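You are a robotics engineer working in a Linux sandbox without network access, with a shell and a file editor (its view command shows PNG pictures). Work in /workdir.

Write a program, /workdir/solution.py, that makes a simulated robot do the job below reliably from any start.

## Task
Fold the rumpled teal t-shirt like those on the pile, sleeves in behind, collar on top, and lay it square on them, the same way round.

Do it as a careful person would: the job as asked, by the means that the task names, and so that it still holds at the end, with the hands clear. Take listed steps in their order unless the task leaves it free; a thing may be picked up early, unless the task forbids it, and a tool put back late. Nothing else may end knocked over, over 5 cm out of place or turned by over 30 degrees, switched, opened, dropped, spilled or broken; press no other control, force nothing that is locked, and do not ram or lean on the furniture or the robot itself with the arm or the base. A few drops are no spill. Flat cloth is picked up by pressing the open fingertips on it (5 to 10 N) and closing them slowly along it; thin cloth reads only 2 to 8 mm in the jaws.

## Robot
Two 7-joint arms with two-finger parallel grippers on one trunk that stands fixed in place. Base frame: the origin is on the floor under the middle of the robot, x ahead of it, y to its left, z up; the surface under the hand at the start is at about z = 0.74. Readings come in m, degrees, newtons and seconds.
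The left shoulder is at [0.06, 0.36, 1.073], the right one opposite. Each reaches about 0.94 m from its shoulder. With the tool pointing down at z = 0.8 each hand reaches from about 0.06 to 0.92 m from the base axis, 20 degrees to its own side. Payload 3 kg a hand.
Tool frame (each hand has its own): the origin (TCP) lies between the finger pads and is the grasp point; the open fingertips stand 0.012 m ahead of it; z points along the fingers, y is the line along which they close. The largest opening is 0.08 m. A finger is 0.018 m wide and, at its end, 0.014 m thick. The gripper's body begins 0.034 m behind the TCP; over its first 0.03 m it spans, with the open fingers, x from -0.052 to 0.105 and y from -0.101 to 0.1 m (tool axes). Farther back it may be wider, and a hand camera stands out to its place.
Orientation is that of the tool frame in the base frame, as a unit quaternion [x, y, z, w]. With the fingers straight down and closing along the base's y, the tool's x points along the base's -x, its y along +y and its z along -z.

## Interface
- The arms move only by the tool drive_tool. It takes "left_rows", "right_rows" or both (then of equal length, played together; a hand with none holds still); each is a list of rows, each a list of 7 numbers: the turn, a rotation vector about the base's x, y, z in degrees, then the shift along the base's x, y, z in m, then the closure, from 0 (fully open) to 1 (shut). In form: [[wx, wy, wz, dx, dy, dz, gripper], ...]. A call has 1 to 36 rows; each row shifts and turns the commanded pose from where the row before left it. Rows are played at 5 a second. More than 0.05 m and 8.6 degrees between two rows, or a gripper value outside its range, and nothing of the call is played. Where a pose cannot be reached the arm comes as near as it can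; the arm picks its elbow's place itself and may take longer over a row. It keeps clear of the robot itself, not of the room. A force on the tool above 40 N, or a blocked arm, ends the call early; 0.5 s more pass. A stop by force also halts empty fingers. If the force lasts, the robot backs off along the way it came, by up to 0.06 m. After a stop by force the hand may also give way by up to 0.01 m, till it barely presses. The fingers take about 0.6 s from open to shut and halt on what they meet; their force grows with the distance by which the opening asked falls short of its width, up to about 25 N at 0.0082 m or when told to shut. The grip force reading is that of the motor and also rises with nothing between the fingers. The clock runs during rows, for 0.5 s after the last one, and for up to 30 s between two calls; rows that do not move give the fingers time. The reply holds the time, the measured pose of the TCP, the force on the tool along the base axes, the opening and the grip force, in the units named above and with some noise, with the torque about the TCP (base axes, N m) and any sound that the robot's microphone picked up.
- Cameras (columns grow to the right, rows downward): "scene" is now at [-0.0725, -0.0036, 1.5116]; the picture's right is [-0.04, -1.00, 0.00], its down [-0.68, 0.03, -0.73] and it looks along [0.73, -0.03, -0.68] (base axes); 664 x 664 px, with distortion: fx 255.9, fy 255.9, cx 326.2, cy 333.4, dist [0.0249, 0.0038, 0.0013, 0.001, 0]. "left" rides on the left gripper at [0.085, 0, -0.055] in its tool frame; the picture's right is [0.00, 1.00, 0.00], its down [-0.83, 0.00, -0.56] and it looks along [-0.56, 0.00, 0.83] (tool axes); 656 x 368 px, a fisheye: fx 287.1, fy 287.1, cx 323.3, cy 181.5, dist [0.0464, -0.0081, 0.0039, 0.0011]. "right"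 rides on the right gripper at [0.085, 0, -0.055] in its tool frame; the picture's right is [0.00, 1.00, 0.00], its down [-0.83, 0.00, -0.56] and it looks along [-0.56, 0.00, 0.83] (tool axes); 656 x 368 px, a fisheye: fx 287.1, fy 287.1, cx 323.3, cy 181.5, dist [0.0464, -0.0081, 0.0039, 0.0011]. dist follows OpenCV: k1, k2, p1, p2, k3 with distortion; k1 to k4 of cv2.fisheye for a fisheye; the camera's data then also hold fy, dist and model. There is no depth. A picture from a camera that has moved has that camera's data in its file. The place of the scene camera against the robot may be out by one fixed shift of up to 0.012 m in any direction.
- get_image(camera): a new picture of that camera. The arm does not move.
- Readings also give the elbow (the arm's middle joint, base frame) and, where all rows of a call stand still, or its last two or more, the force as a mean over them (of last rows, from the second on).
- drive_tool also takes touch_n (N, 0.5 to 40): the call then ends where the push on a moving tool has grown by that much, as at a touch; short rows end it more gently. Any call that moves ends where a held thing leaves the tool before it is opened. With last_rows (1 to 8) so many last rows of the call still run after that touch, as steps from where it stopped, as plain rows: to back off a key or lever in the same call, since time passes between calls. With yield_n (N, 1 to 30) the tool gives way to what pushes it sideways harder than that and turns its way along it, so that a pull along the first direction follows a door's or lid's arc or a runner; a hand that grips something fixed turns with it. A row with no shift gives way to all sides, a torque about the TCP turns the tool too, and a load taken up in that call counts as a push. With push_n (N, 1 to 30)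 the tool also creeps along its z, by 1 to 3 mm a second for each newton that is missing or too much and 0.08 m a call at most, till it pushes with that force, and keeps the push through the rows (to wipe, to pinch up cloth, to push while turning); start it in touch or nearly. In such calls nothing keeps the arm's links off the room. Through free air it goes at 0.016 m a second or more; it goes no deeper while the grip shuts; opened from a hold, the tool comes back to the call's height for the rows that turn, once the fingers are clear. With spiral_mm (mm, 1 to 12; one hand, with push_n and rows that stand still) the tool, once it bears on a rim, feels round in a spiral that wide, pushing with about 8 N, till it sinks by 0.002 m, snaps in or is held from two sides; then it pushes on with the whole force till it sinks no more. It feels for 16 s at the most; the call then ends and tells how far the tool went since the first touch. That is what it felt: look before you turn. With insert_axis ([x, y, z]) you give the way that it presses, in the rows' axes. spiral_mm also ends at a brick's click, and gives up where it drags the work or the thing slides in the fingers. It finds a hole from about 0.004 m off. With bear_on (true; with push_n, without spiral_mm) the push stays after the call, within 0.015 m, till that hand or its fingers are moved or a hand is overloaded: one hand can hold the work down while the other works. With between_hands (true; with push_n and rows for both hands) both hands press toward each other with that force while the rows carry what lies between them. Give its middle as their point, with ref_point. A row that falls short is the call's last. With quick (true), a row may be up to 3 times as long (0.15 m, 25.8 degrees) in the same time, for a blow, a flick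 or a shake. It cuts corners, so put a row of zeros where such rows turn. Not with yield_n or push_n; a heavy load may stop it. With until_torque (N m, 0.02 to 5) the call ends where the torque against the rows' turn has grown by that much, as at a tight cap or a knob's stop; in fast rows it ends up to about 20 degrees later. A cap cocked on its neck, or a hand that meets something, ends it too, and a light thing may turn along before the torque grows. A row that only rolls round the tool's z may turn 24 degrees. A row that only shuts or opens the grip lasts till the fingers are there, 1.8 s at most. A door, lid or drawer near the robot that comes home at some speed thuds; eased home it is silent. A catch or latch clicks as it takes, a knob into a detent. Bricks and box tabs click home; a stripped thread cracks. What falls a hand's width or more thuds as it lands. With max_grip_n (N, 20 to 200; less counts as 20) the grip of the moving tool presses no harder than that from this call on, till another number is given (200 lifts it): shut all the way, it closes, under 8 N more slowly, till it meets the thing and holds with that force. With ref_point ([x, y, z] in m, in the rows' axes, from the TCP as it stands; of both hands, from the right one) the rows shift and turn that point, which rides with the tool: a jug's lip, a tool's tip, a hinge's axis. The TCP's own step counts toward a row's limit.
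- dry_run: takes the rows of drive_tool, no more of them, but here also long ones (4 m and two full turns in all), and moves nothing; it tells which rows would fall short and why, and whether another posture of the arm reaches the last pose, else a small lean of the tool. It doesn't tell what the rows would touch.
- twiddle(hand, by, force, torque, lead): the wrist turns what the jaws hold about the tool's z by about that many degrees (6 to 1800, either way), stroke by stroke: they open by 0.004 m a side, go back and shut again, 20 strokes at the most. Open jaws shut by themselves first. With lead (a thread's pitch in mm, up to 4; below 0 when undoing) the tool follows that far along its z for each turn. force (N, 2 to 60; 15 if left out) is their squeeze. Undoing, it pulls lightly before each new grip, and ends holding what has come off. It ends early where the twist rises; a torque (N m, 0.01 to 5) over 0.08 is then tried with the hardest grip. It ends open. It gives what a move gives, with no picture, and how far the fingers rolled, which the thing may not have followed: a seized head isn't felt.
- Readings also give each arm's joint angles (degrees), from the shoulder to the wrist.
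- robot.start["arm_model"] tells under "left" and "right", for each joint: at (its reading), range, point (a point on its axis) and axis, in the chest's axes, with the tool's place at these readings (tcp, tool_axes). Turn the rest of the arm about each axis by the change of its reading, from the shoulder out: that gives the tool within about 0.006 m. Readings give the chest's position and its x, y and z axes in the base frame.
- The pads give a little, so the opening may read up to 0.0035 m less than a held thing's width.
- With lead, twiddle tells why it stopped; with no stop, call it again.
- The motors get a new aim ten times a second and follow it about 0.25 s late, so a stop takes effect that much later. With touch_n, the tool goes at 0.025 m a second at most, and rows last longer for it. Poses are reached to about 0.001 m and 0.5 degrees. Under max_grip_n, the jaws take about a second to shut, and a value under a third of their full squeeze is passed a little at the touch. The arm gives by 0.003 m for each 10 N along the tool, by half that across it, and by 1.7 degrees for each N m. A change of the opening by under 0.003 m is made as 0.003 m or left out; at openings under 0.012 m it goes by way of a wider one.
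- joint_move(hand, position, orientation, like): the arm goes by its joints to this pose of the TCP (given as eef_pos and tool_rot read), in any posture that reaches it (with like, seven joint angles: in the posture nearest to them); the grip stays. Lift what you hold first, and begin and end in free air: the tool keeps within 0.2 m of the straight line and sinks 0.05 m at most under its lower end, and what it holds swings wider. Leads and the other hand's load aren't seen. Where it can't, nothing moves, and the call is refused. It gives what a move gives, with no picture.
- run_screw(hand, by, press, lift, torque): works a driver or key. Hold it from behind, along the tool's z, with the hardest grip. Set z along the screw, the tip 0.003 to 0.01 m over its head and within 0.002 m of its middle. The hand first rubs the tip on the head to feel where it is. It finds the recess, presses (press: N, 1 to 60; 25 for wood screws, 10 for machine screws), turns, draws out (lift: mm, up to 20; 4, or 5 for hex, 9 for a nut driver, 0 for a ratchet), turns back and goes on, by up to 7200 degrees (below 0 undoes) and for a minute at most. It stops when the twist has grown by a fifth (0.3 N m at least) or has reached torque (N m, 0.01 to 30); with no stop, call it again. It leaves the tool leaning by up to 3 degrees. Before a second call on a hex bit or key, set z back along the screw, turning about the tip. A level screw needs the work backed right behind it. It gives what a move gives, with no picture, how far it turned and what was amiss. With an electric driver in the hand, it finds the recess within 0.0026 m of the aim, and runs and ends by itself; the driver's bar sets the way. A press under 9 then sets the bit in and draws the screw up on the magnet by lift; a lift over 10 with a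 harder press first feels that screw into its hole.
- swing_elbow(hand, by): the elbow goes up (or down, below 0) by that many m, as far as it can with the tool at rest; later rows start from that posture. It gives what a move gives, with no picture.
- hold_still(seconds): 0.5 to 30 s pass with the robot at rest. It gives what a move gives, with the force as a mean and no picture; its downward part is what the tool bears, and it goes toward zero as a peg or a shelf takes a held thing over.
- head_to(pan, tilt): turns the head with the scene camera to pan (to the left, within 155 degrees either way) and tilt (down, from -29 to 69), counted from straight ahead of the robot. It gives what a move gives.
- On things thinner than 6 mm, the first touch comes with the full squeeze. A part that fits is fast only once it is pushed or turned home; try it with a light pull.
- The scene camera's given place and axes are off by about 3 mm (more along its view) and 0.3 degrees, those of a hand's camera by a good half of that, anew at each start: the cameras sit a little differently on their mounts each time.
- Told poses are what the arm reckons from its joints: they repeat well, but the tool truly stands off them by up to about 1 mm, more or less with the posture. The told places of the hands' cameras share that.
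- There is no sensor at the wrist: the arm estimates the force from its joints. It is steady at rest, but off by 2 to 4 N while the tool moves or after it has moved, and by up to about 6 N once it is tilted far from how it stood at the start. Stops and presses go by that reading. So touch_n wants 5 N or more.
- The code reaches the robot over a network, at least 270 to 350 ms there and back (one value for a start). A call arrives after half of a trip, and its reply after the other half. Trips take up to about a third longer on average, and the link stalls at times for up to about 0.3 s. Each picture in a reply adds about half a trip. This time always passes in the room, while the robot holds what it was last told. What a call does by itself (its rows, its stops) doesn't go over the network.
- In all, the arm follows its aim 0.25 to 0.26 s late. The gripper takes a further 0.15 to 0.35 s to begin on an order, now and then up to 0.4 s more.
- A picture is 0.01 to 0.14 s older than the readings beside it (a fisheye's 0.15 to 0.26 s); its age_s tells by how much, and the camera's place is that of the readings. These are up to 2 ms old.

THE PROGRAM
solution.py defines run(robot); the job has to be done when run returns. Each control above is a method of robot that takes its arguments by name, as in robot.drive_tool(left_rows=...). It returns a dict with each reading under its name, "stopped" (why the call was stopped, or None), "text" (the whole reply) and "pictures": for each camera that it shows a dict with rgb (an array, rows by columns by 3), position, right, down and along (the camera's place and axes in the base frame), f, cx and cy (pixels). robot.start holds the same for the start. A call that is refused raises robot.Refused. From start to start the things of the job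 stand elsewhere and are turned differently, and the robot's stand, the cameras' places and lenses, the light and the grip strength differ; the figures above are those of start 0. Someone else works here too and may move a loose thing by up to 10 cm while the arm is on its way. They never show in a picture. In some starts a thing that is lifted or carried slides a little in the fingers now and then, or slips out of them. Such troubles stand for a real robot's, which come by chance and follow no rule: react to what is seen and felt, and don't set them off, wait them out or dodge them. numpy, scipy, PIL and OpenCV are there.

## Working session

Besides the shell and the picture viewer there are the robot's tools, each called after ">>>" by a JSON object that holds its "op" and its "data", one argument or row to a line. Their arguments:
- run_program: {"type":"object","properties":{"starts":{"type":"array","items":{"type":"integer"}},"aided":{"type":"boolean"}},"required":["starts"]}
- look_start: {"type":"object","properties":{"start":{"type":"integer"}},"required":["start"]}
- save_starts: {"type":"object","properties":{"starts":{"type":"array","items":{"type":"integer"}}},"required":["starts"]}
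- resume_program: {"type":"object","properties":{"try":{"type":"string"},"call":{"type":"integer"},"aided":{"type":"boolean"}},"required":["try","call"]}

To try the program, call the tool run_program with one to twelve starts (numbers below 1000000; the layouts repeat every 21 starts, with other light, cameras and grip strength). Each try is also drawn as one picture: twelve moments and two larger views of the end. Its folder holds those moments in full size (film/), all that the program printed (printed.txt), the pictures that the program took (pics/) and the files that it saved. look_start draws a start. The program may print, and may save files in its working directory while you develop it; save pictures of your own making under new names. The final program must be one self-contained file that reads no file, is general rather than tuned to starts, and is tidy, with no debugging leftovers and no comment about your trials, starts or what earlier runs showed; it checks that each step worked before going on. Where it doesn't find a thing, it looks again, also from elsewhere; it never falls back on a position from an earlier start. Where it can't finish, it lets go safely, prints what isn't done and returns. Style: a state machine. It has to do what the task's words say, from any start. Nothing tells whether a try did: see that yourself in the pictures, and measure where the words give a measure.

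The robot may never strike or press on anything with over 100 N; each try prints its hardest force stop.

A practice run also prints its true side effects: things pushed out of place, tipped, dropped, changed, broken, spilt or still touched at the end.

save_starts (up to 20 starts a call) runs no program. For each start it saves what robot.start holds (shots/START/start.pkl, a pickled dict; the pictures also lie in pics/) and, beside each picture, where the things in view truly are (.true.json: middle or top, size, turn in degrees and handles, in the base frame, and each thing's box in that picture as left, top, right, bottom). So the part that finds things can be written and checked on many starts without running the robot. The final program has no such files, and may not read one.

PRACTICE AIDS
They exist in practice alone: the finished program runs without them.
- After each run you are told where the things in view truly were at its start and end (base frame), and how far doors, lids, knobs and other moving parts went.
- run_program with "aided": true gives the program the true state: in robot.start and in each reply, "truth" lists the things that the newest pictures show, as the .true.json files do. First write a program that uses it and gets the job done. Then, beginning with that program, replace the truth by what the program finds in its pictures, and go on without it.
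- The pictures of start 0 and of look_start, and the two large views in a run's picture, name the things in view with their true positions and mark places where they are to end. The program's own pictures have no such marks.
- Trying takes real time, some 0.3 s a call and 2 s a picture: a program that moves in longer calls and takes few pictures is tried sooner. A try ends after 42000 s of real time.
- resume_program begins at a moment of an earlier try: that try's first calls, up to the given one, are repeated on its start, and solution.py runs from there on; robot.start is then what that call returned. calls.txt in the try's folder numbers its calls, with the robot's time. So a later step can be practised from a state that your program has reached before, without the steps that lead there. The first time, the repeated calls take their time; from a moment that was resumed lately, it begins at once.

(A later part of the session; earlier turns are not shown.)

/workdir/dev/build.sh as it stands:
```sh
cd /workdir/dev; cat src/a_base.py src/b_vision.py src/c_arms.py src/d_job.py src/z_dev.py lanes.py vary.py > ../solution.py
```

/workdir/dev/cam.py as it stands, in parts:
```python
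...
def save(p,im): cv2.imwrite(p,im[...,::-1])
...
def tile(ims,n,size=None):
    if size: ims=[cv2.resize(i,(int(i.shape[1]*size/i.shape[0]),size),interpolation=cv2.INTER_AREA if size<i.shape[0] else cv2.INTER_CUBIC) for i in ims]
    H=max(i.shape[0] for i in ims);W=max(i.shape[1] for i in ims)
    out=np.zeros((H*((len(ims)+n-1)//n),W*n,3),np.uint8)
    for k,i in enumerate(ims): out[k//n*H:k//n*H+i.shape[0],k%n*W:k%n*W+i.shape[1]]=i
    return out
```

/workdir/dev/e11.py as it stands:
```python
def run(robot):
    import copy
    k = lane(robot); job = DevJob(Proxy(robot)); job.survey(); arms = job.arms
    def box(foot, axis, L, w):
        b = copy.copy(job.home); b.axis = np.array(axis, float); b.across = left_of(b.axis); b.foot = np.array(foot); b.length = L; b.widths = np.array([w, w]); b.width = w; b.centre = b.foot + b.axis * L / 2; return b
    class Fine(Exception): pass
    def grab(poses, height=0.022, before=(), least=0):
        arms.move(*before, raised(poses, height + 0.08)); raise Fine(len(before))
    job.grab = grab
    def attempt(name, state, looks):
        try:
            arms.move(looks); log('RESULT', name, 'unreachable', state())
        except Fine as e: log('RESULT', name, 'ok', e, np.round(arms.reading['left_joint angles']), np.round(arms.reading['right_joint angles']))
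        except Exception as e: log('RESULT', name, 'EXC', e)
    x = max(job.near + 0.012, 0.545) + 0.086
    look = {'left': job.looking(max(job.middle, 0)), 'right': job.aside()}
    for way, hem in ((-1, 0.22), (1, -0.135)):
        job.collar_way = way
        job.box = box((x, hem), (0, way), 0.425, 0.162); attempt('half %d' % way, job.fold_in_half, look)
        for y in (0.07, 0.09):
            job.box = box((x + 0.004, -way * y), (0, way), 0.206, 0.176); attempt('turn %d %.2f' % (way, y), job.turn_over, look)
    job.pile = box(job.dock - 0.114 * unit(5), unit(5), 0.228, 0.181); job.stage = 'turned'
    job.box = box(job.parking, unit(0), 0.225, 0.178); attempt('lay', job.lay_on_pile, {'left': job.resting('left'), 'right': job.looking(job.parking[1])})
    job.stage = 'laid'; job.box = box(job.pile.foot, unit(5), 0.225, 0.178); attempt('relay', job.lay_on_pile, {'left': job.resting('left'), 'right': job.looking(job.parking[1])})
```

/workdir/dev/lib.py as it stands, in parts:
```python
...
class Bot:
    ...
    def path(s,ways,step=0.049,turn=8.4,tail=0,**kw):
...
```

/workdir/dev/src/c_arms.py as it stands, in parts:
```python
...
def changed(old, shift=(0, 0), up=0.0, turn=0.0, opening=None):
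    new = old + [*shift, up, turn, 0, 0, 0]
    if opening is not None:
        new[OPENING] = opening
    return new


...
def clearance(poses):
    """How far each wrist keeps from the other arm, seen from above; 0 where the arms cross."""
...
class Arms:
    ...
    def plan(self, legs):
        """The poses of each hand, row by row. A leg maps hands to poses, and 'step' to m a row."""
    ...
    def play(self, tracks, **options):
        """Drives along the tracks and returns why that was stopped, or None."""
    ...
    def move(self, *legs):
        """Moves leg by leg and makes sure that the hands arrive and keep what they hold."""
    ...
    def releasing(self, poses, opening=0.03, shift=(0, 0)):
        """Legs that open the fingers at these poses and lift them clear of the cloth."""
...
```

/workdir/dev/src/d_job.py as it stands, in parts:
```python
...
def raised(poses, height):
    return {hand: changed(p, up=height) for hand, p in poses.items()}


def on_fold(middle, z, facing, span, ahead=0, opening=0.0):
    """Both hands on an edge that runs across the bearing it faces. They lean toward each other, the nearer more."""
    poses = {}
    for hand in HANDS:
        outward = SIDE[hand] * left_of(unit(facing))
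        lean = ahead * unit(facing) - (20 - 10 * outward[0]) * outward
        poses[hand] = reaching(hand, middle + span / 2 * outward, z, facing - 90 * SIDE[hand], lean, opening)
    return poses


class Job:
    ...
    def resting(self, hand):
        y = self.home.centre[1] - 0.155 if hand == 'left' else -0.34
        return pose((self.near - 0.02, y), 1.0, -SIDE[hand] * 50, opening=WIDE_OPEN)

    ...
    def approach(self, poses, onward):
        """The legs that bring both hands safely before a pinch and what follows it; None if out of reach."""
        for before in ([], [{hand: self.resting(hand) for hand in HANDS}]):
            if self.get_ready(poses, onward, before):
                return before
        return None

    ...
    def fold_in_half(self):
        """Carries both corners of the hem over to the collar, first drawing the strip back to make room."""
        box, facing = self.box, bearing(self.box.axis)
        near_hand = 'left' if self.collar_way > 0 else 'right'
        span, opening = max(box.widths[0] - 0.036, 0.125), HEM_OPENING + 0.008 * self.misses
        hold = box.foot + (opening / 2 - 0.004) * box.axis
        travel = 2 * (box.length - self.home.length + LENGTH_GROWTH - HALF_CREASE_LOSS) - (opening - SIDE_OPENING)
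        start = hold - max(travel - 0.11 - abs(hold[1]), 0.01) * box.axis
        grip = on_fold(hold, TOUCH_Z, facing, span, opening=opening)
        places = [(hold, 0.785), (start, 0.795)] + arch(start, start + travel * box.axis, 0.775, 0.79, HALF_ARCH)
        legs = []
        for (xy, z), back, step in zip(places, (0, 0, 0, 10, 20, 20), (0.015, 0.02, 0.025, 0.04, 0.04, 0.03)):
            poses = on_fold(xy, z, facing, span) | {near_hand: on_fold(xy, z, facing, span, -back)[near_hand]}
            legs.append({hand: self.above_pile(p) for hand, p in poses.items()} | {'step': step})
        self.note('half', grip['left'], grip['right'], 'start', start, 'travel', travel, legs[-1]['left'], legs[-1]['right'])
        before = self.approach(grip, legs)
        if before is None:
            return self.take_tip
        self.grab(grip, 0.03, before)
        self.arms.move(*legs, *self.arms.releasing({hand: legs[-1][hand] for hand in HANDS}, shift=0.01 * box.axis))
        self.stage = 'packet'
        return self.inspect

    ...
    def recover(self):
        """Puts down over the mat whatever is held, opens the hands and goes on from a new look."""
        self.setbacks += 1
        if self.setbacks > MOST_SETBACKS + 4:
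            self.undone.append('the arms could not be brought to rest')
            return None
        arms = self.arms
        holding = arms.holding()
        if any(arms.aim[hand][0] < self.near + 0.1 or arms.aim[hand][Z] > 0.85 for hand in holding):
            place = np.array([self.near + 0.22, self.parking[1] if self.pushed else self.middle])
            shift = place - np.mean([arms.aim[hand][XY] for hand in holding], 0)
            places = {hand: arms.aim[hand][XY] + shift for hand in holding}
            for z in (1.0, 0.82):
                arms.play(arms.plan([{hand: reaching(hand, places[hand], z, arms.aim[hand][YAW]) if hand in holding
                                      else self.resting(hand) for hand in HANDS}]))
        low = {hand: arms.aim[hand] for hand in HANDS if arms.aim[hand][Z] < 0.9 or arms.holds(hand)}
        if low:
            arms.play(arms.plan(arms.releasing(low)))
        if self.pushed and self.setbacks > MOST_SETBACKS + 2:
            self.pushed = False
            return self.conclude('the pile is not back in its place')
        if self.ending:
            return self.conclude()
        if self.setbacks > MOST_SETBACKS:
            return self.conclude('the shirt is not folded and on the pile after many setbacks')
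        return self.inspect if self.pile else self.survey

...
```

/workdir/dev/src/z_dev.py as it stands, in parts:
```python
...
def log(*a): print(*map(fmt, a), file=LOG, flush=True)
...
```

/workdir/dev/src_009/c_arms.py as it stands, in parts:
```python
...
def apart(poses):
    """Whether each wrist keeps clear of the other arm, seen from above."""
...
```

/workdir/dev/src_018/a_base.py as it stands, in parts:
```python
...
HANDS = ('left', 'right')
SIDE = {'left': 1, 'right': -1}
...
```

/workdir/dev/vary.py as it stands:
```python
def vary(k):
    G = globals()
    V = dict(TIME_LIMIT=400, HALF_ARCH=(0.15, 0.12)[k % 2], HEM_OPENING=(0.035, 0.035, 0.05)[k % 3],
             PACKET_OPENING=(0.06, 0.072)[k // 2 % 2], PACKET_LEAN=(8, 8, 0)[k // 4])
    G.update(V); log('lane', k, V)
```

>>> {"op": "run_program", "data": {
  "starts": [2,3,6,7],
  "aided": true
}}

```text
start 2: the program ran to its end; ended at 63 s after 24 calls; force stops 0; side effects: none; picture: runs/020_start2/film.png
truly, at the start (base frame, m): teal school t-shirt middle [0.709, -0.014, 0.766], its own corners (two of the hem, then the upper outer ends) [[0.724, -0.025, 0.741], [0.707, 0.04, 0.741], [0.695, 0.08, 0.745], [0.753, -0.102, 0.741]], the middle of its top edge [0.739, 0.097, 0.741], 24% lying open; suede brush middle [0.533, -0.425, 0.76], turned 0.0 degrees; folded school t-shirt middle [0.751, 0.437, 0.771], turned -89.0 degrees; label feeder middle [0.744, -0.49, 0.777], turned -90.0 degrees; folded school t-shirt middle [0.749, 0.44, 0.75], turned -91.0 degrees; bootlace box middle [0.583, -0.52, 0.755], turned -5.0 degrees
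truly, at the end (base frame, m): teal school t-shirt middle [0.709, -0.014, 0.766], its own corners (two of the hem, then the upper outer ends) [[0.724, -0.025, 0.741], [0.707, 0.04, 0.741], [0.695, 0.08, 0.745], [0.753, -0.102, 0.741]], the middle of its top edge [0.739, 0.097, 0.741], 24% lying open; folded school t-shirt middle [0.751, 0.437, 0.771], turned -89.0 degrees; folded school t-shirt middle [0.749, 0.44, 0.75], turned -91.0 degrees
truly, parts that move: small brown carton left bottom flap turns from 90 (shut) to 0 (open) degrees: 0 at the start, 0 to 0 on the way, 0 at the end; small brown carton left wall turns from 90 (shut) to 0 (open) degrees: 2 at the start, 2 to 2 on the way, 2 at the end; small brown carton front bottom flap turns from 90 (shut) to 0 (open) degrees: 0 at the start, 0 to 0 on the way, 0 at the end; small brown carton left top flap turns from 90 (shut) to 0 (open) degrees: 0 at the start, 0 to 0 on the way, 0 at the end; small brown carton front top flap turns from 90 (shut) to 0 (open) degrees: 0 at the start, 0 to 0 on the way, 0 at the end; small brown carton back bottom flap turns from 90 (shut) to 0 (open) degrees: 0 at the start, 0 to 0 on the way, 0 at the end

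start 3: the program ran to its end; ended at 99 s after 34 calls; force stops 0; side effects: none; picture: runs/020_start3/film.png
truly, at the start (base frame, m): teal school t-shirt middle [0.695, 0.164, 0.766], its own corners (two of the hem, then the upper outer ends) [[0.714, 0.165, 0.741], [0.66, 0.204, 0.741], [0.625, 0.228, 0.745], [0.785, 0.124, 0.741]], the middle of its top edge [0.648, 0.269, 0.741], 24% lying open; suede brush middle [0.533, -0.325, 0.76], turned 0.0 degrees; dubbin pot middle [0.483, -0.42, 0.762], turned -80.0 degrees; folded school t-shirt middle [0.751, 0.537, 0.771], turned -89.0 degrees; bootlace box middle [0.583, -0.42, 0.755], turned -5.0 degrees; folded school t-shirt middle [0.749, 0.54, 0.75], turned -91.0 degrees; label feeder middle [0.744, -0.39, 0.777], turned -90.0 degrees
truly, at the end (base frame, m): teal school t-shirt middle [0.695, 0.164, 0.766], its own corners (two of the hem, then the upper outer ends) [[0.714, 0.165, 0.741], [0.66, 0.204, 0.741], [0.625, 0.228, 0.745], [0.785, 0.124, 0.741]], the middle of its top edge [0.648, 0.269, 0.741], 24% lying open; folded school t-shirt middle [0.751, 0.537, 0.771], turned -89.0 degrees; folded school t-shirt middle [0.749, 0.54, 0.75], turned -91.0 degrees
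truly, parts that move: small brown carton left bottom flap turns from 90 (shut) to 0 (open) degrees: 0 at the start, 0 to 0 on the way, 0 at the end; small brown carton left wall turns from 90 (shut) to 0 (open) degrees: 2 at the start, 2 to 2 on the way, 2 at the end; small brown carton front bottom flap turns from 90 (shut) to 0 (open) degrees: 0 at the start, 0 to 0 on the way, 0 at the end; small brown carton left top flap turns from 90 (shut) to 0 (open) degrees: 0 at the start, 0 to 0 on the way, 0 at the end; small brown carton front top flap turns from 90 (shut) to 0 (open) degrees: 0 at the start, 0 to 0 on the way, 0 at the end; small brown carton back bottom flap turns from 90 (shut) to 0 (open) degrees: 0 at the start, 0 to 0 on the way, 0 at the end; small brown carton back wall turns from 90 (shut) to 0 (open) degrees: 178 at the start, 178 to 178 on the way, 178 at the end; small brown carton back top flap turns from 90 (shut) to 0 (open) degrees: 0 at the start, 0 to 0 on the way, 0 at the end

start 6: the program ran to its end; ended at 41 s after 21 calls; force stops 0; side effects: none; picture: runs/020_start6/film.png
truly, at the start (base frame, m): teal school t-shirt middle [0.727, 0.164, 0.766], its own corners (two of the hem, then the upper outer ends) [[0.744, 0.157, 0.741], [0.714, 0.216, 0.741], [0.695, 0.254, 0.745], [0.788, 0.087, 0.741]], the middle of its top edge [0.734, 0.279, 0.741], 24% lying open; suede brush middle [0.583, -0.325, 0.76], turned 0.0 degrees; label feeder middle [0.794, -0.39, 0.777], turned -90.0 degrees; bootlace box middle [0.633, -0.42, 0.755], turned -5.0 degrees; folded school t-shirt middle [0.801, 0.537, 0.771], turned -89.0 degrees; dubbin pot middle [0.533, -0.42, 0.762], turned -80.0 degrees
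truly, at the end (base frame, m): teal school t-shirt middle [0.727, 0.164, 0.766], its own corners (two of the hem, then the upper outer ends) [[0.744, 0.157, 0.741], [0.714, 0.216, 0.741], [0.695, 0.254, 0.745], [0.788, 0.087, 0.741]], the middle of its top edge [0.734, 0.279, 0.741], 24% lying open; folded school t-shirt middle [0.801, 0.537, 0.771], turned -89.0 degrees; suede brush middle [0.583, -0.325, 0.76], turned 0.0 degrees; folded school t-shirt middle [0.799, 0.54, 0.75], turned -91.0 degrees; label feeder middle [0.794, -0.39, 0.777], turned -90.0 degrees; bootlace box middle [0.633, -0.42, 0.755], turned -5.0 degrees
truly, parts that move: small brown carton left bottom flap turns from 90 (shut) to 0 (open) degrees: 0 at the start, 0 to 0 on the way, 0 at the end; small brown carton left wall turns from 90 (shut) to 0 (open) degrees: 2 at the start, 2 to 2 on the way, 2 at the end; small brown carton front bottom flap turns from 90 (shut) to 0 (open) degrees: 0 at the start, 0 to 0 on the way, 0 at the end; small brown carton left top flap turns from 90 (shut) to 0 (open) degrees: 0 at the start, 0 to 0 on the way, 0 at the end; small brown carton front top flap turns from 90 (shut) to 0 (open) degrees: 0 at the start, 0 to 0 on the way, 0 at the end; small brown carton back bottom flap turns from 90 (shut) to 0 (open) degrees: 0 at the start, 0 to 0 on the way, 0 at the end; small brown carton back wall turns from 90 (shut) to 0 (open) degrees: 178 at the start, 178 to 178 on the way, 178 at the end; small brown carton back top flap turns from 90 (shut) to 0 (open) degrees: 0 at the start, 0 to 0 on the way, 0 at the end

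start 7: the program ran to its end; ended at 48 s after 23 calls; force stops 0; side effects: none; picture: runs/020_start7/film.png
truly, at the start (base frame, m): teal school t-shirt middle [0.712, -0.005, 0.766], its own corners (two of the hem, then the upper outer ends) [[0.73, -0.011, 0.741], [0.693, 0.045, 0.741], [0.669, 0.08, 0.745], [0.782, -0.075, 0.741]], the middle of its top edge [0.705, 0.11, 0.741], 24% lying open; suede brush middle [0.583, -0.425, 0.76], turned 0.0 degrees; folded school t-shirt middle [0.801, 0.437, 0.771], turned -89.0 degrees; dubbin pot middle [0.533, -0.52, 0.762], turned -80.0 degrees; bootlace box middle [0.633, -0.52, 0.755], turned -5.0 degrees; folded school t-shirt middle [0.799, 0.44, 0.75], turned -91.0 degrees; label feeder middle [0.794, -0.49, 0.777], turned -90.0 degrees
truly, at the end (base frame, m): teal school t-shirt middle [0.712, -0.005, 0.766], its own corners (two of the hem, then the upper outer ends) [[0.73, -0.011, 0.741], [0.693, 0.045, 0.741], [0.669, 0.08, 0.745], [0.782, -0.075, 0.741]], the middle of its top edge [0.705, 0.11, 0.741], 24% lying open; folded school t-shirt middle [0.801, 0.437, 0.771], turned -89.0 degrees; folded school t-shirt middle [0.799, 0.44, 0.75], turned -91.0 degrees
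truly, parts that move: small brown carton left bottom flap turns from 90 (shut) to 0 (open) degrees: 0 at the start, 0 to 0 on the way, 0 at the end; small brown carton front bottom flap turns from 90 (shut) to 0 (open) degrees: 0 at the start, 0 to 0 on the way, 0 at the end; small brown carton left wall turns from 90 (shut) to 0 (open) degrees: 2 at the start, 2 to 2 on the way, 2 at the end; small brown carton left top flap turns from 90 (shut) to 0 (open) degrees: 0 at the start, 0 to 0 on the way, 0 at the end; small brown carton front top flap turns from 90 (shut) to 0 (open) degrees: 0 at the start, 0 to 0 on the way, 0 at the end; small brown carton back bottom flap turns from 90 (shut) to 0 (open) degrees: 0 at the start, 0 to 0 on the way, 0 at the end
```

```bash
cd /workdir/runs; for k in 2 3 6 7; do echo "== $k"; grep -vE "^(lane|pile|mat|half|carry)|^   c[0-9]+ pic" 020_start$k/log.txt | grep -E "^(RESULT|dry)|short" | cut -c1-250; done
```

```text
== 2
RESULT half -1 ok 0 [13.0,37.0,0.0,94.0,3.0,59.0,-169.0] [24.0,52.0,36.0,85.0,-73.0,50.0,94.0]
RESULT turn -1 0.07 ok 0 [75.0,29.0,-42.0,133.0,-14.0,1.0,54.0] [13.0,61.0,33.0,60.0,-28.0,70.0,-137.0]
RESULT turn -1 0.09 ok 0 [73.0,27.0,-42.0,135.0,-17.0,-0.0,55.0] [9.0,65.0,44.0,60.0,-42.0,70.0,-131.0]
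dry c18 left hand would fall short: row 7 (row 7: the arm would meet the other arm; short by 0.038 m and 4.0 degrees; another posture of the arm reaches the last pose)
RESULT half 1 ok 1 [70.0,39.0,-27.0,107.0,-19.0,19.0,68.0] [-0.0,44.0,25.0,86.0,-16.0,62.0,-151.0]
RESULT turn 1 0.07 EXC the left hand fell short by 0.248 m
RESULT turn 1 0.09 EXC the left hand fell short by 0.248 m
RESULT lay EXC the left hand fell short by 0.229 m
RESULT relay EXC the right hand fell short by 0.250 m
== 3
RESULT half -1 ok 0 [-12.0,42.0,30.0,93.0,-20.0,61.0,-155.0] [25.0,52.0,35.0,85.0,-71.0,49.0,93.0]
RESULT turn -1 0.07 ok 0 [41.0,22.0,-12.0,127.0,-63.0,11.0,91.0] [14.0,60.0,31.0,60.0,-26.0,70.0,-138.0]
RESULT turn -1 0.09 ok 0 [51.0,22.0,-25.0,130.0,-60.0,6.0,88.0] [16.0,60.0,30.0,62.0,-28.0,65.0,-135.0]
RESULT half 1 ok 0 [62.0,37.0,-20.0,106.0,-31.0,21.0,76.0] [-4.0,46.0,31.0,86.0,-21.0,64.0,-149.0]
RESULT turn 1 0.07 ok 0 [20.0,57.0,20.0,62.0,-16.0,67.0,-142.0] [4.0,24.0,26.0,125.0,-81.0,23.0,100.0]
RESULT turn 1 0.09 ok 0 [22.0,57.0,19.0,63.0,-18.0,63.0,-139.0] [-1.0,24.0,29.0,127.0,-83.0,23.0,100.0]
RESULT lay ok 0 [17.0,28.0,19.0,117.0,18.0,26.0,-72.0] [1.0,18.0,18.0,132.0,30.0,29.0,-98.0]
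RESULT relay ok 0 [3.0,9.0,4.0,135.0,35.0,36.0,-107.0] [21.0,38.0,23.0,97.0,3.0,37.0,-59.0]
== 6
RESULT half -1 ok 0 [-11.0,48.0,32.0,83.0,-23.0,66.0,-156.0] [48.0,49.0,2.0,81.0,-42.0,37.0,80.0]
dry c9 right hand would fall short: row 7 (row 7: the arm would meet the other arm; short by 0.073 m and 12.0 degrees; another posture of the arm reaches the last pose)
dry c10 left hand would fall short: row 8 (row 8: the arm would meet the other arm; short by 0.021 m and 3.0 degrees; another posture of the arm reaches the last pose)
right hand would fall short: row 9 (row 9: the arm would mee
RESULT turn -1 0.07 unreachable <bound method Job.take_tip of <<run_path>.DevJob object at 0x7f7771a78ad0>>
dry c12 left hand would fall short: row 6 (row 6: the arm would meet the other arm; short by 0.028 m and 3.0 degrees; another posture of the arm reaches the last pose)
right hand would fall short: row 7 (row 7: the arm would mee
dry c13 left hand would fall short: row 8 (row 8: the arm would meet the other arm; short by 0.013 m and 2.0 degrees; another posture of the arm reaches the last pose)
right hand would fall short: row 9 (row 9: the arm would mee
RESULT turn -1 0.09 unreachable <bound method Job.take_tip of <<run_path>.DevJob object at 0x7f7771a78ad0>>
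dry c15 left hand would fall short: row 7, 8 (row 7: the arm would meet the other arm; short by 0.013 m and 1.0 degrees; another posture of the arm reaches the last pose)
RESULT half 1 ok 1 [45.0,39.0,-2.0,99.0,-45.0,27.0,81.0] [8.0,49.0,15.0,75.0,-9.0,67.0,-157.0]
RESULT turn 1 0.07 EXC the left hand fell short by 0.292 m
RESULT turn 1 0.09 EXC the left hand fell short by 0.290 m
RESULT lay EXC the left hand fell short by 0.292 m
RESULT relay EXC the right hand fell short by 0.200 m
== 7
RESULT half -1 ok 0 [22.0,45.0,-14.0,82.0,13.0,65.0,-175.0] [48.0,49.0,0.0,80.0,-39.0,37.0,78.0]
dry c11 right hand would fall short: row 6, 7 (row 6: the arm would meet the other arm; short by 0.01 m and 2.0 degrees; another posture of the arm reaches the last pose)
dry c12 left hand would fall short: row 8 (row 8: the arm would meet the other arm; short by 0.011 m and 2.0 degrees; another posture of the arm reaches the last pose)
right hand would fall short: row 9 (row 9: the arm would mee
RESULT turn -1 0.07 unreachable <bound method Job.take_tip of <<run_path>.DevJob object at 0x7f4d2c978ad0>>
dry c14 right hand would fall short: row 6, 7, 8 (row 6: the arm would meet the other arm; short by 0.042 m and 8.0 degrees; another posture of the arm reaches the last pose)
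dry c15 left hand would fall short: row 8 (row 8: the arm would meet the other arm; short by 0.024 m and 5.0 degrees; another posture of the arm reaches the last pose)
right hand would fall short: row 9 (row 9: the arm would mee
RESULT turn -1 0.09 unreachable <bound method Job.take_tip of <<run_path>.DevJob object at 0x7f4d2c978ad0>>
dry c17 left hand would fall short: row 7, 8 (row 7: the arm would meet the other arm; short by 0.031 m and 3.0 degrees; another posture of the arm reaches the last pose)
RESULT half 1 ok 1 [62.0,41.0,-22.0,100.0,-21.0,21.0,67.0] [8.0,50.0,15.0,74.0,-9.0,68.0,-157.0]
RESULT turn 1 0.07 EXC the left hand fell short by 0.245 m
RESULT turn 1 0.09 EXC the left hand fell short by 0.235 m
RESULT lay EXC the left hand fell short by 0.223 m
RESULT relay EXC the right hand fell short by 0.214 m
```

```bash
cd /workdir/dev; python3 - <<'E'
def sub(path, old, new):
    s=open(path).read(); assert s.count(old)==1, (path, s.count(old), old)
    open(path,'w').write(s.replace(old,new))
D='src/d_job.py'
sub(D,'''def on_fold(''','''def apart(poses, height):
    """Higher poses in which both hands can turn freely: the one that is across goes back toward its own side."""
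    middle = (poses['left'][1] + poses['right'][1]) / 2
    return {hand: changed(poses[hand], (0, SIDE[hand] * (0.18 if SIDE[hand] * middle < 0 else 0.05)), up=height)
            for hand in HANDS}


def on_fold(''')
sub(D,'''        for before in ([], [{hand: self.resting(hand) for hand in HANDS}]):
            if''','''        for detour in ([], [{hand: self.resting(hand) for hand in HANDS}]):
            before = [*detour, apart(poses, 0.12)]
            if''')
sub(D,'''shift=0.01 * box.axis))
''','''shift=0.01 * box.axis),
                       apart(legs[-1], 0.11))
''')
sub(D,'''            arms.play(arms.plan(arms.releasing(low)))
''','''            arms.play(arms.plan(arms.releasing(low)))
        if clearance(arms.aim) < 0.2:
            arms.play(arms.plan([apart(arms.aim, 0.05)]))
''')
sub('e11.py',"arms.move(*before, raised(poses, height + 0.08)); raise Fine(len(before))","arms.move(*before, raised(poses, height + 0.08)); q = np.round([arms.reading[h + '_joint angles'] for h in HANDS]); arms.move(apart(poses, 0.15)); raise Fine(len(before), q.tolist())")
sub('e11.py',"'ok', e, np.round(arms.reading['left_joint angles']), np.round(arms.reading['right_joint angles']))","'ok', e)")
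sub('e11.py',"    job.pile = box(job.dock","""        try:
            arms.move(look); f = -90 * -way; near = 'left' if way > 0 else 'right'; xy = np.array([x, way * 0.11])
            end = on_fold(xy, 0.86, f, 0.126) | {near: on_fold(xy, 0.86, f, 0.126, -20)[near]}
            arms.move(apart(on_fold(xy * [1, -1], 0.86, f, 0.126), 0.02), on_fold(xy * [1, -1], 0.86, f, 0.126), end, apart(end, 0.03), look); log('RESULT withdraw ok')
        except Exception as e: log('RESULT withdraw', e)
    job.pile = box(job.dock""")
E
sed -i "s/shift=0.01 \* box.axis),\n//" src/d_job.py; grep -n -A3 "self.grab(grip, 0.03, before)" src/d_job.py
```

```text
630:        self.grab(grip, 0.03, before)
631-        self.arms.move(*legs, *self.arms.releasing({hand: legs[-1][hand] for hand in HANDS}, shift=0.01 * box.axis),
632-                       apart(legs[-1], 0.11))
633-        self.stage = 'packet'
```

```bash
cd /workdir/dev; python3 - <<'E'
def sub(path, old, new):
    s=open(path).read(); assert s.count(old)==1, (path, s.count(old), old)
    open(path,'w').write(s.replace(old,new))
D='src/d_job.py'
sub(D,'''        self.arms.move(*legs, *self.arms.releasing({hand: legs[-1][hand] for hand in HANDS}, shift=0.01 * box.axis),
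                       apart(legs[-1], 0.11))
''','''        release = self.arms.releasing({hand: legs[-1][hand] for hand in HANDS}, shift=0.01 * box.axis)
        self.arms.move(*legs, *release, apart(release[-1], 0.05))
''')
E
sh build.sh;  python3 fake2.py /workdir/solution.py 0 1 2 3 6 7 2>&1 | cut -c1-200 | grep -vE "^      (trail|spread|take_side|fold_far)|CLOSE|PILE left"
cat src/a_base.py src/b_vision.py src/c_arms.py src/d_job.py src/z_dev.py lanes.py vary.py e11.py > ../solution.py
```

```text
The shirt lies folded on the pile.
0 time 271 cpu 9.1 finish [('survey', 'l', -9), ('fold_near_side', 'l', -1), ('turn_over', 'l', 3), ('fetch_pile', 'l', -8), ('fetch_pile', 'l', -53), ('fetch_pile', 'l', 0), ('lay_on_pile', 'r', 1)] 
      inspect (0.018, [0.24, 0.44], [0.62, 0.14, 0.96], 66)
      fetch_pile (0.028, [0.34, 0.38], [0.79, 0.46, 0.89], -4)
      return_pile (0.034, [0.34, 0.37], [0.78, 0.45, 1.05], -16)
The shirt lies folded on the pile.
1 time 218 cpu 9.7 choose [('fold_far_side', 'l', 3), ('fold_in_half', 'l', -28), ('trail', 'l', -1), ('spread', 'r', 3)] 
The shirt lies folded on the pile.
2 time 273 cpu 9.3 finish [('survey', 'l', -28), ('take_tip', 'l', 0), ('fold_far_side', 'l', 1), ('fold_far_side', 'l', -1), ('fold_in_half', 'r', 11), ('turn_over', 'r', -10), ('fetch_pile', 'l', -2
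      fold_in_half (0.017, [0.34, 0.33], [0.7, 0.25, 0.8], 6)
      fetch_pile (0.016, [0.31, 0.33], [0.74, 0.41, 0.89], -16)
      lay_on_pile (0.031, [0.31, 0.32], [0.82, 0.22, 1.02], -8)
      finish (0.016, [0.09, 0.39], [0.5, 0.28, 1.0], -30)
The shirt lies folded on the pile.
3 time 298 cpu 10.1 finish [('turn_over', 'l', 0), ('turn_over', 'r', -10), ('fetch_pile', 'l', 1), ('fetch_pile', 'l', -52), ('fetch_pile', 'l', -1)] 
      fetch_pile (0.028, [0.31, 0.42], [0.74, 0.51, 0.89], 6)
The shirt lies folded on the pile.
6 time 278 cpu 9.8 finish [('fold_in_half', 'r', -26), ('turn_over', 'r', -2), ('fetch_pile', 'l', -53), ('fetch_pile', 'l', -1)] 
      fetch_pile (0.031, [0.34, 0.43], [0.79, 0.51, 0.89], 11)
   7 inspect IK right [ 0.589 -0.202  0.909  5.091 27.273 18.182  0.   ] [-32.  21.  35. 134. -83.  -7.  78.] 0.007
The shirt lies folded on the pile.
7 time 297 cpu 10.3 finish [('survey', 'l', -37), ('take_tip', 'l', 0), ('trail', 'l', 1), ('fold_in_half', 'l', -29), ('fold_in_half', 'r', -26), ('turn_over', 'l', -11), ('turn_over', 'r', -1), ('fe
      fetch_pile (0.022, [0.38, 0.33], [0.79, 0.56, 0.76], -48)
      lay_on_pile (0.028, [0.35, 0.33], [0.85, 0.22, 1.02], -1)
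```

>>> {"op": "run_program", "data": {
  "starts": [2,6,7],
  "aided": true
}}

```text
start 2: the program ran to its end; ended at 127 s after 41 calls; force stops 0; side effects: none; picture: runs/021_start2/film.png
truly, at the start (base frame, m): teal school t-shirt middle [0.709, -0.014, 0.766], its own corners (two of the hem, then the upper outer ends) [[0.724, -0.025, 0.741], [0.707, 0.04, 0.741], [0.695, 0.08, 0.745], [0.753, -0.102, 0.741]], the middle of its top edge [0.739, 0.097, 0.741], 24% lying open; suede brush middle [0.533, -0.425, 0.76], turned 0.0 degrees; folded school t-shirt middle [0.751, 0.437, 0.771], turned -89.0 degrees; label feeder middle [0.744, -0.49, 0.777], turned -90.0 degrees; folded school t-shirt middle [0.749, 0.44, 0.75], turned -91.0 degrees; bootlace box middle [0.583, -0.52, 0.755], turned -5.0 degrees
truly, at the end (base frame, m): teal school t-shirt middle [0.709, -0.014, 0.766], its own corners (two of the hem, then the upper outer ends) [[0.724, -0.025, 0.741], [0.707, 0.04, 0.741], [0.695, 0.08, 0.745], [0.753, -0.102, 0.741]], the middle of its top edge [0.739, 0.097, 0.741], 24% lying open; folded school t-shirt middle [0.751, 0.437, 0.771], turned -89.0 degrees; folded school t-shirt middle [0.749, 0.44, 0.75], turned -91.0 degrees; suede brush middle [0.533, -0.425, 0.76], turned 0.0 degrees; label feeder middle [0.744, -0.49, 0.777], turned -90.0 degrees; bootlace box middle [0.583, -0.52, 0.755], turned -5.0 degrees
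truly, parts that move: small brown carton left bottom flap turns from 90 (shut) to 0 (open) degrees: 0 at the start, 0 to 0 on the way, 0 at the end; small brown carton left wall turns from 90 (shut) to 0 (open) degrees: 2 at the start, 2 to 2 on the way, 2 at the end; small brown carton front bottom flap turns from 90 (shut) to 0 (open) degrees: 0 at the start, 0 to 0 on the way, 0 at the end; small brown carton left top flap turns from 90 (shut) to 0 (open) degrees: 0 at the start, 0 to 0 on the way, 0 at the end; small brown carton front top flap turns from 90 (shut) to 0 (open) degrees: 0 at the start, 0 to 0 on the way, 0 at the end; small brown carton back bottom flap turns from 90 (shut) to 0 (open) degrees: 0 at the start, 0 to 0 on the way, 0 at the end

start 6: the program ran to its end; ended at 50 s after 23 calls; force stops 0; side effects: none; picture: runs/021_start6/film.png
truly, at the start (base frame, m): teal school t-shirt middle [0.727, 0.164, 0.766], its own corners (two of the hem, then the upper outer ends) [[0.744, 0.157, 0.741], [0.714, 0.216, 0.741], [0.695, 0.254, 0.745], [0.788, 0.087, 0.741]], the middle of its top edge [0.734, 0.279, 0.741], 24% lying open; suede brush middle [0.583, -0.325, 0.76], turned 0.0 degrees; label feeder middle [0.794, -0.39, 0.777], turned -90.0 degrees; bootlace box middle [0.633, -0.42, 0.755], turned -5.0 degrees; folded school t-shirt middle [0.801, 0.537, 0.771], turned -89.0 degrees; dubbin pot middle [0.533, -0.42, 0.762], turned -80.0 degrees
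truly, at the end (base frame, m): teal school t-shirt middle [0.727, 0.164, 0.766], its own corners (two of the hem, then the upper outer ends) [[0.744, 0.157, 0.741], [0.714, 0.216, 0.741], [0.695, 0.254, 0.745], [0.788, 0.087, 0.741]], the middle of its top edge [0.734, 0.279, 0.741], 24% lying open; suede brush middle [0.583, -0.325, 0.76], turned 0.0 degrees; dubbin pot middle [0.533, -0.42, 0.762], turned -80.0 degrees; bootlace box middle [0.633, -0.42, 0.755], turned -5.0 degrees; label feeder middle [0.794, -0.39, 0.777], turned -90.0 degrees; small brown carton left bottom flap middle [0.541, -0.595, 0.748], turned to 0.0 degrees (shut 90.0, open 0.0); small brown carton left wall middle [0.623, -0.595, 0.748], turned to 2.0 degrees (shut 90.0, open 0.0); small brown carton front bottom flap middle [0.537, -0.63, 0.742], turned to 0.0 degrees (shut 90.0, open 0.0); small brown carton left top flap middle [0.705, -0.595, 0.748], turned to 0.0 degrees (shut 90.0, open 0.0); small brown carton middle [0.623, -0.63, 0.742], turned -90.0 degrees; folded school t-shirt middle [0.801, 0.537, 0.771], turned -89.0 degrees; folded school t-shirt middle [0.799, 0.54, 0.75], turned -91.0 degrees; small brown carton front top flap middle [0.709, -0.63, 0.742], turned to 0.0 degrees (shut 90.0, open 0.0)
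truly, parts that move: small brown carton left bottom flap turns from 90 (shut) to 0 (open) degrees: 0 at the start, 0 to 0 on the way, 0 at the end; small brown carton left wall turns from 90 (shut) to 0 (open) degrees: 2 at the start, 2 to 2 on the way, 2 at the end; small brown carton front bottom flap turns from 90 (shut) to 0 (open) degrees: 0 at the start, 0 to 0 on the way, 0 at the end; small brown carton left top flap turns from 90 (shut) to 0 (open) degrees: 0 at the start, 0 to 0 on the way, 0 at the end; small brown carton front top flap turns from 90 (shut) to 0 (open) degrees: 0 at the start, 0 to 0 on the way, 0 at the end; small brown carton back bottom flap turns from 90 (shut) to 0 (open) degrees: 0 at the start, 0 to 0 on the way, 0 at the end; small brown carton back wall turns from 90 (shut) to 0 (open) degrees: 178 at the start, 178 to 178 on the way, 178 at the end; small brown carton back top flap turns from 90 (shut) to 0 (open) degrees: 0 at the start, 0 to 0 on the way, 0 at the end

start 7: the program ran to its end; ended at 55 s after 26 calls; force stops 0; side effects: none; picture: runs/021_start7/film.png
truly, at the start (base frame, m): teal school t-shirt middle [0.712, -0.005, 0.766], its own corners (two of the hem, then the upper outer ends) [[0.73, -0.011, 0.741], [0.693, 0.045, 0.741], [0.669, 0.08, 0.745], [0.782, -0.075, 0.741]], the middle of its top edge [0.705, 0.11, 0.741], 24% lying open; suede brush middle [0.583, -0.425, 0.76], turned 0.0 degrees; folded school t-shirt middle [0.801, 0.437, 0.771], turned -89.0 degrees; dubbin pot middle [0.533, -0.52, 0.762], turned -80.0 degrees; bootlace box middle [0.633, -0.52, 0.755], turned -5.0 degrees; folded school t-shirt middle [0.799, 0.44, 0.75], turned -91.0 degrees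; label feeder middle [0.794, -0.49, 0.777], turned -90.0 degrees
truly, at the end (base frame, m): teal school t-shirt middle [0.712, -0.005, 0.766], its own corners (two of the hem, then the upper outer ends) [[0.73, -0.011, 0.741], [0.693, 0.045, 0.741], [0.669, 0.08, 0.745], [0.782, -0.075, 0.741]], the middle of its top edge [0.705, 0.11, 0.741], 24% lying open; suede brush middle [0.583, -0.425, 0.76], turned 0.0 degrees; dubbin pot middle [0.533, -0.52, 0.762], turned -80.0 degrees; bootlace box middle [0.633, -0.52, 0.755], turned -5.0 degrees; label feeder middle [0.794, -0.49, 0.777], turned -90.0 degrees; folded school t-shirt middle [0.801, 0.437, 0.771], turned -89.0 degrees; folded school t-shirt middle [0.799, 0.44, 0.75], turned -91.0 degrees; small brown carton left bottom flap middle [0.54, -0.695, 0.748], turned to 0.0 degrees (shut 90.0, open 0.0); small brown carton left wall middle [0.623, -0.695, 0.748], turned to 2.0 degrees (shut 90.0, open 0.0); small brown carton left top flap middle [0.705, -0.695, 0.748], turned to 0.0 degrees (shut 90.0, open 0.0)
truly, parts that move: small brown carton left bottom flap turns from 90 (shut) to 0 (open) degrees: 0 at the start, 0 to 0 on the way, 0 at the end; small brown carton front bottom flap turns from 90 (shut) to 0 (open) degrees: 0 at the start, 0 to 0 on the way, 0 at the end; small brown carton left wall turns from 90 (shut) to 0 (open) degrees: 2 at the start, 2 to 2 on the way, 2 at the end; small brown carton left top flap turns from 90 (shut) to 0 (open) degrees: 0 at the start, 0 to 0 on the way, 0 at the end; small brown carton front top flap turns from 90 (shut) to 0 (open) degrees: 0 at the start, 0 to 0 on the way, 0 at the end; small brown carton back bottom flap turns from 90 (shut) to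 0 (open) degrees: 0 at the start, 0 to 0 on the way, 0 at the end
```

```bash
cd /workdir/runs; for k in 2 6 7; do echo "== $k"; grep -vE "^(lane|pile|mat|half|carry)|^   c[0-9]+ pic" 021_start$k/log.txt | grep -E "^(RESULT|dry)|short" | cut -c1-250; done
```

```text
== 2
RESULT half -1 ok (1, [[14.0, 37.0, -0.0, 94.0, 3.0, 59.0, -169.0], [21.0, 54.0, 41.0, 85.0, -76.0, 53.0, 94.0]])
RESULT turn -1 0.07 ok (1, [[74.0, 28.0, -41.0, 133.0, -15.0, 2.0, 55.0], [16.0, 59.0, 26.0, 61.0, -22.0, 68.0, -139.0]])
RESULT turn -1 0.09 ok (1, [[75.0, 28.0, -43.0, 136.0, -8.0, -1.0, 48.0], [18.0, 59.0, 26.0, 61.0, -25.0, 65.0, -136.0]])
RESULT withdraw ok
RESULT half 1 ok (1, [[81.0, 44.0, -38.0, 107.0, 3.0, 18.0, 53.0], [10.0, 42.0, 12.0, 86.0, -5.0, 62.0, -157.0]])
RESULT turn 1 0.07 ok (1, [[18.0, 58.0, 23.0, 61.0, -18.0, 68.0, -141.0], [24.0, 22.0, 5.0, 126.0, -72.0, 16.0, 96.0]])
RESULT turn 1 0.09 ok (1, [[20.0, 58.0, 22.0, 62.0, -21.0, 64.0, -138.0], [26.0, 21.0, 1.0, 128.0, -74.0, 14.0, 97.0]])
RESULT withdraw the left hand fell short by 0.237 m
RESULT lay EXC the left hand fell short by 0.167 m
RESULT relay EXC the left hand fell short by 0.161 m
== 6
RESULT half -1 ok (1, [[-11.0, 48.0, 31.0, 83.0, -22.0, 66.0, -156.0], [46.0, 49.0, 3.0, 81.0, -42.0, 37.0, 79.0]])
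dry c10 right hand would fall short: row 8 (row 8: the arm would meet the other arm; short by 0.009 m and 0.0 degrees; another posture of the arm reaches the last pose)
dry c11 right hand would fall short: row 10 (row 10: the arm would meet the other arm; short by 0.019 m and 0.0 degrees; another posture of the arm reaches the last pose)
RESULT turn -1 0.07 unreachable <bound method Job.take_tip of <<run_path>.DevJob object at 0x7fbfb777cad0>>
dry c13 right hand would fall short: row 8 (row 8: the arm would meet the other arm; short by 0.024 m and 0.0 degrees; another posture of the arm reaches the last pose)
dry c14 right hand would fall short: row 10 (row 10: the arm would meet the other arm; short by 0.041 m and 0.0 degrees; another posture of the arm reaches the last pose)
RESULT turn -1 0.09 unreachable <bound method Job.take_tip of <<run_path>.DevJob object at 0x7fbfb777cad0>>
RESULT withdraw the left hand fell short by 0.128 m
RESULT half 1 EXC the right hand fell short by 0.246 m
RESULT turn 1 0.07 EXC the right hand fell short by 0.236 m
RESULT turn 1 0.09 EXC the right hand fell short by 0.224 m
RESULT withdraw the right hand fell short by 0.213 m
RESULT lay EXC the left hand fell short by 0.272 m
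RESULT relay EXC the right hand fell short by 0.316 m
== 7
RESULT half -1 ok (1, [[24.0, 45.0, -15.0, 82.0, 14.0, 65.0, -175.0], [48.0, 49.0, 1.0, 80.0, -40.0, 37.0, 78.0]])
dry c12 right hand would fall short: row 8 (row 8: the arm would meet the other arm; short by 0.009 m and 0.0 degrees; another posture of the arm reaches the last pose)
dry c14 right hand would fall short: row 10 (row 10: the arm would meet the other arm; short by 0.029 m and 0.0 degrees; another posture of the arm reaches the last pose)
RESULT turn -1 0.07 unreachable <bound method Job.take_tip of <<run_path>.DevJob object at 0x7f4ba9b78ad0>>
dry c16 left hand would fall short: row 8 (row 8: the arm would meet the other arm; short by 0.038 m and 0.0 degrees; another posture of the arm reaches the last pose)
right hand would fall short: row 8, 9 (row 8: the arm would 
dry c17 left hand would fall short: row 9 (row 9: the arm would meet the other arm; short by 0.01 m and 0.0 degrees; another posture of the arm reaches the last pose)
right hand would fall short: row 9 (row 9: the arm would meet
RESULT turn -1 0.09 unreachable <bound method Job.take_tip of <<run_path>.DevJob object at 0x7f4ba9b78ad0>>
RESULT withdraw the left hand fell short by 0.132 m
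RESULT half 1 EXC the right hand fell short by 0.255 m
RESULT turn 1 0.07 EXC the right hand fell short by 0.244 m
RESULT turn 1 0.09 EXC the right hand fell short by 0.233 m
RESULT withdraw the right hand fell short by 0.220 m
RESULT lay EXC the left hand fell short by 0.272 m
RESULT relay EXC the right hand fell short by 0.276 m
```

```bash
cd /workdir/runs; for k in 2 6; do echo "== $k"; grep -B5 -A3 -m1 "RESULT withdraw the" 021_start$k/log.txt | cut -c1-330; done; ls 021_start6/film; cat 021_start6/calls.txt | sed -n 14,20p | cut -c1-200; python3 - <<'E'
import sys; sys.path.insert(0,'/workdir/dev')
from cam import *
fs=sorted(glob.glob('/workdir/runs/021_start6/film/*.png'))
save('/workdir/dev/o.png',tile([cv2.imread(f)[...,::-1] for f in fs[4:12]],4,380))
E
```

```text
== 2
   c36 t=110.2 r=225 l[0.705,0.115,0.908] F[3,-2,3] w61.4 r[0.565,-0.115,0.904] F[-1,-2,0] w60.8 q3 24 1 ey 0.32   
RESULT turn 1 0.09 ok (1, [[20.0, 58.0, 22.0, 62.0, -21.0, 64.0, -138.0], [26.0, 21.0, 1.0, 128.0, -74.0, 14.0, 97.0]])
   c37 t=115.5 r=234 l[0.634,0.009,1.104] F[1,2,4] w77.8 r[0.424,-0.52,0.999] F[0,-1,0] w78.8 q3 4 -28 ey 0.26   
   c38 t=123.0 r=247 l[0.575,0.145,0.914] F[1,0,3] w10.1 r[0.66,-0.125,0.903] F[0,-2,0] w10.1 q3 -52 -7 ey 0.23   
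   c39 t=124.5 r=251 l[0.575,0.144,0.915] F[2,0,2] w40.0 r[0.644,-0.154,0.909] F[0,0,0] w40.0 q3 -52 -9 ey 0.23   
RESULT withdraw the left hand fell short by 0.237 m
   c40 t=126.1 r=254 l[0.57,0.152,0.918] F[1,-2,4] w79.9 r[0.667,-0.112,0.921] F[-1,-1,-1] w79.9 q3 -54 -9 ey 0.23   
RESULT lay EXC the left hand fell short by 0.167 m
   c41 t=127.1 r=256 l[0.567,0.158,0.92] F[2,-1,2] w79.9 r[0.667,-0.112,0.921] F[0,-2,0] w79.9 q3 -53 -9 ey 0.24   
== 6
dry c14 right hand would fall short: row 10 (row 10: the arm would meet the other arm; short by 0.041 m and 0.0 degrees; another posture of the arm reaches the last pose)
RESULT turn -1 0.09 unreachable <bound method Job.take_tip of <<run_path>.DevJob object at 0x7fbfb777cad0>>
   c15 t=27.6 r=73 l[0.678,0.106,1.102] F[-2,0,2] w80.2 r[0.468,-0.521,1.0] F[-1,1,0] w80.2 q3 9 -22 ey 0.29   
   c16 t=36.1 r=87 l[0.726,0.071,0.901] F[-2,0,1] w4.2 r[0.596,-0.176,0.894] F[0,1,3] w4.2 q3 36 -20 ey 0.35   
   c17 t=39.3 r=93 l[0.708,0.084,0.978] F[-2,0,0] w33.1 r[0.548,-0.299,0.929] F[1,0,4] w33.1 q3 27 -31 ey 0.32   
RESULT withdraw the left hand fell short by 0.128 m
   c18 t=42.9 r=98 l[0.678,0.107,1.1] F[-1,-1,1] w80.2 r[0.548,-0.299,0.929] F[1,0,2] w80.2 q3 10 -31 ey 0.29   
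RESULT half 1 EXC the right hand fell short by 0.246 m
   c19 t=44.6 r=102 l[0.678,0.106,1.1] F[-1,-1,1] w80.2 r[0.544,-0.308,0.931] F[0,1,2] w80.2 q3 11 -31 ey 0.29   
00_0s.png
01_6s.png
02_6s.png
03_16s.png
04_23s.png
05_23s.png
06_36s.png
07_36s.png
08_43s.png
09_48s.png
10_48s.png
11_50s.png
14 26.6 s dry_run
15 27.6 s drive_tool
16 36.1 s drive_tool
17 39.3 s drive_tool
18 42.9 s drive_tool
19 44.6 s drive_tool
20 45.7 s drive_tool
```

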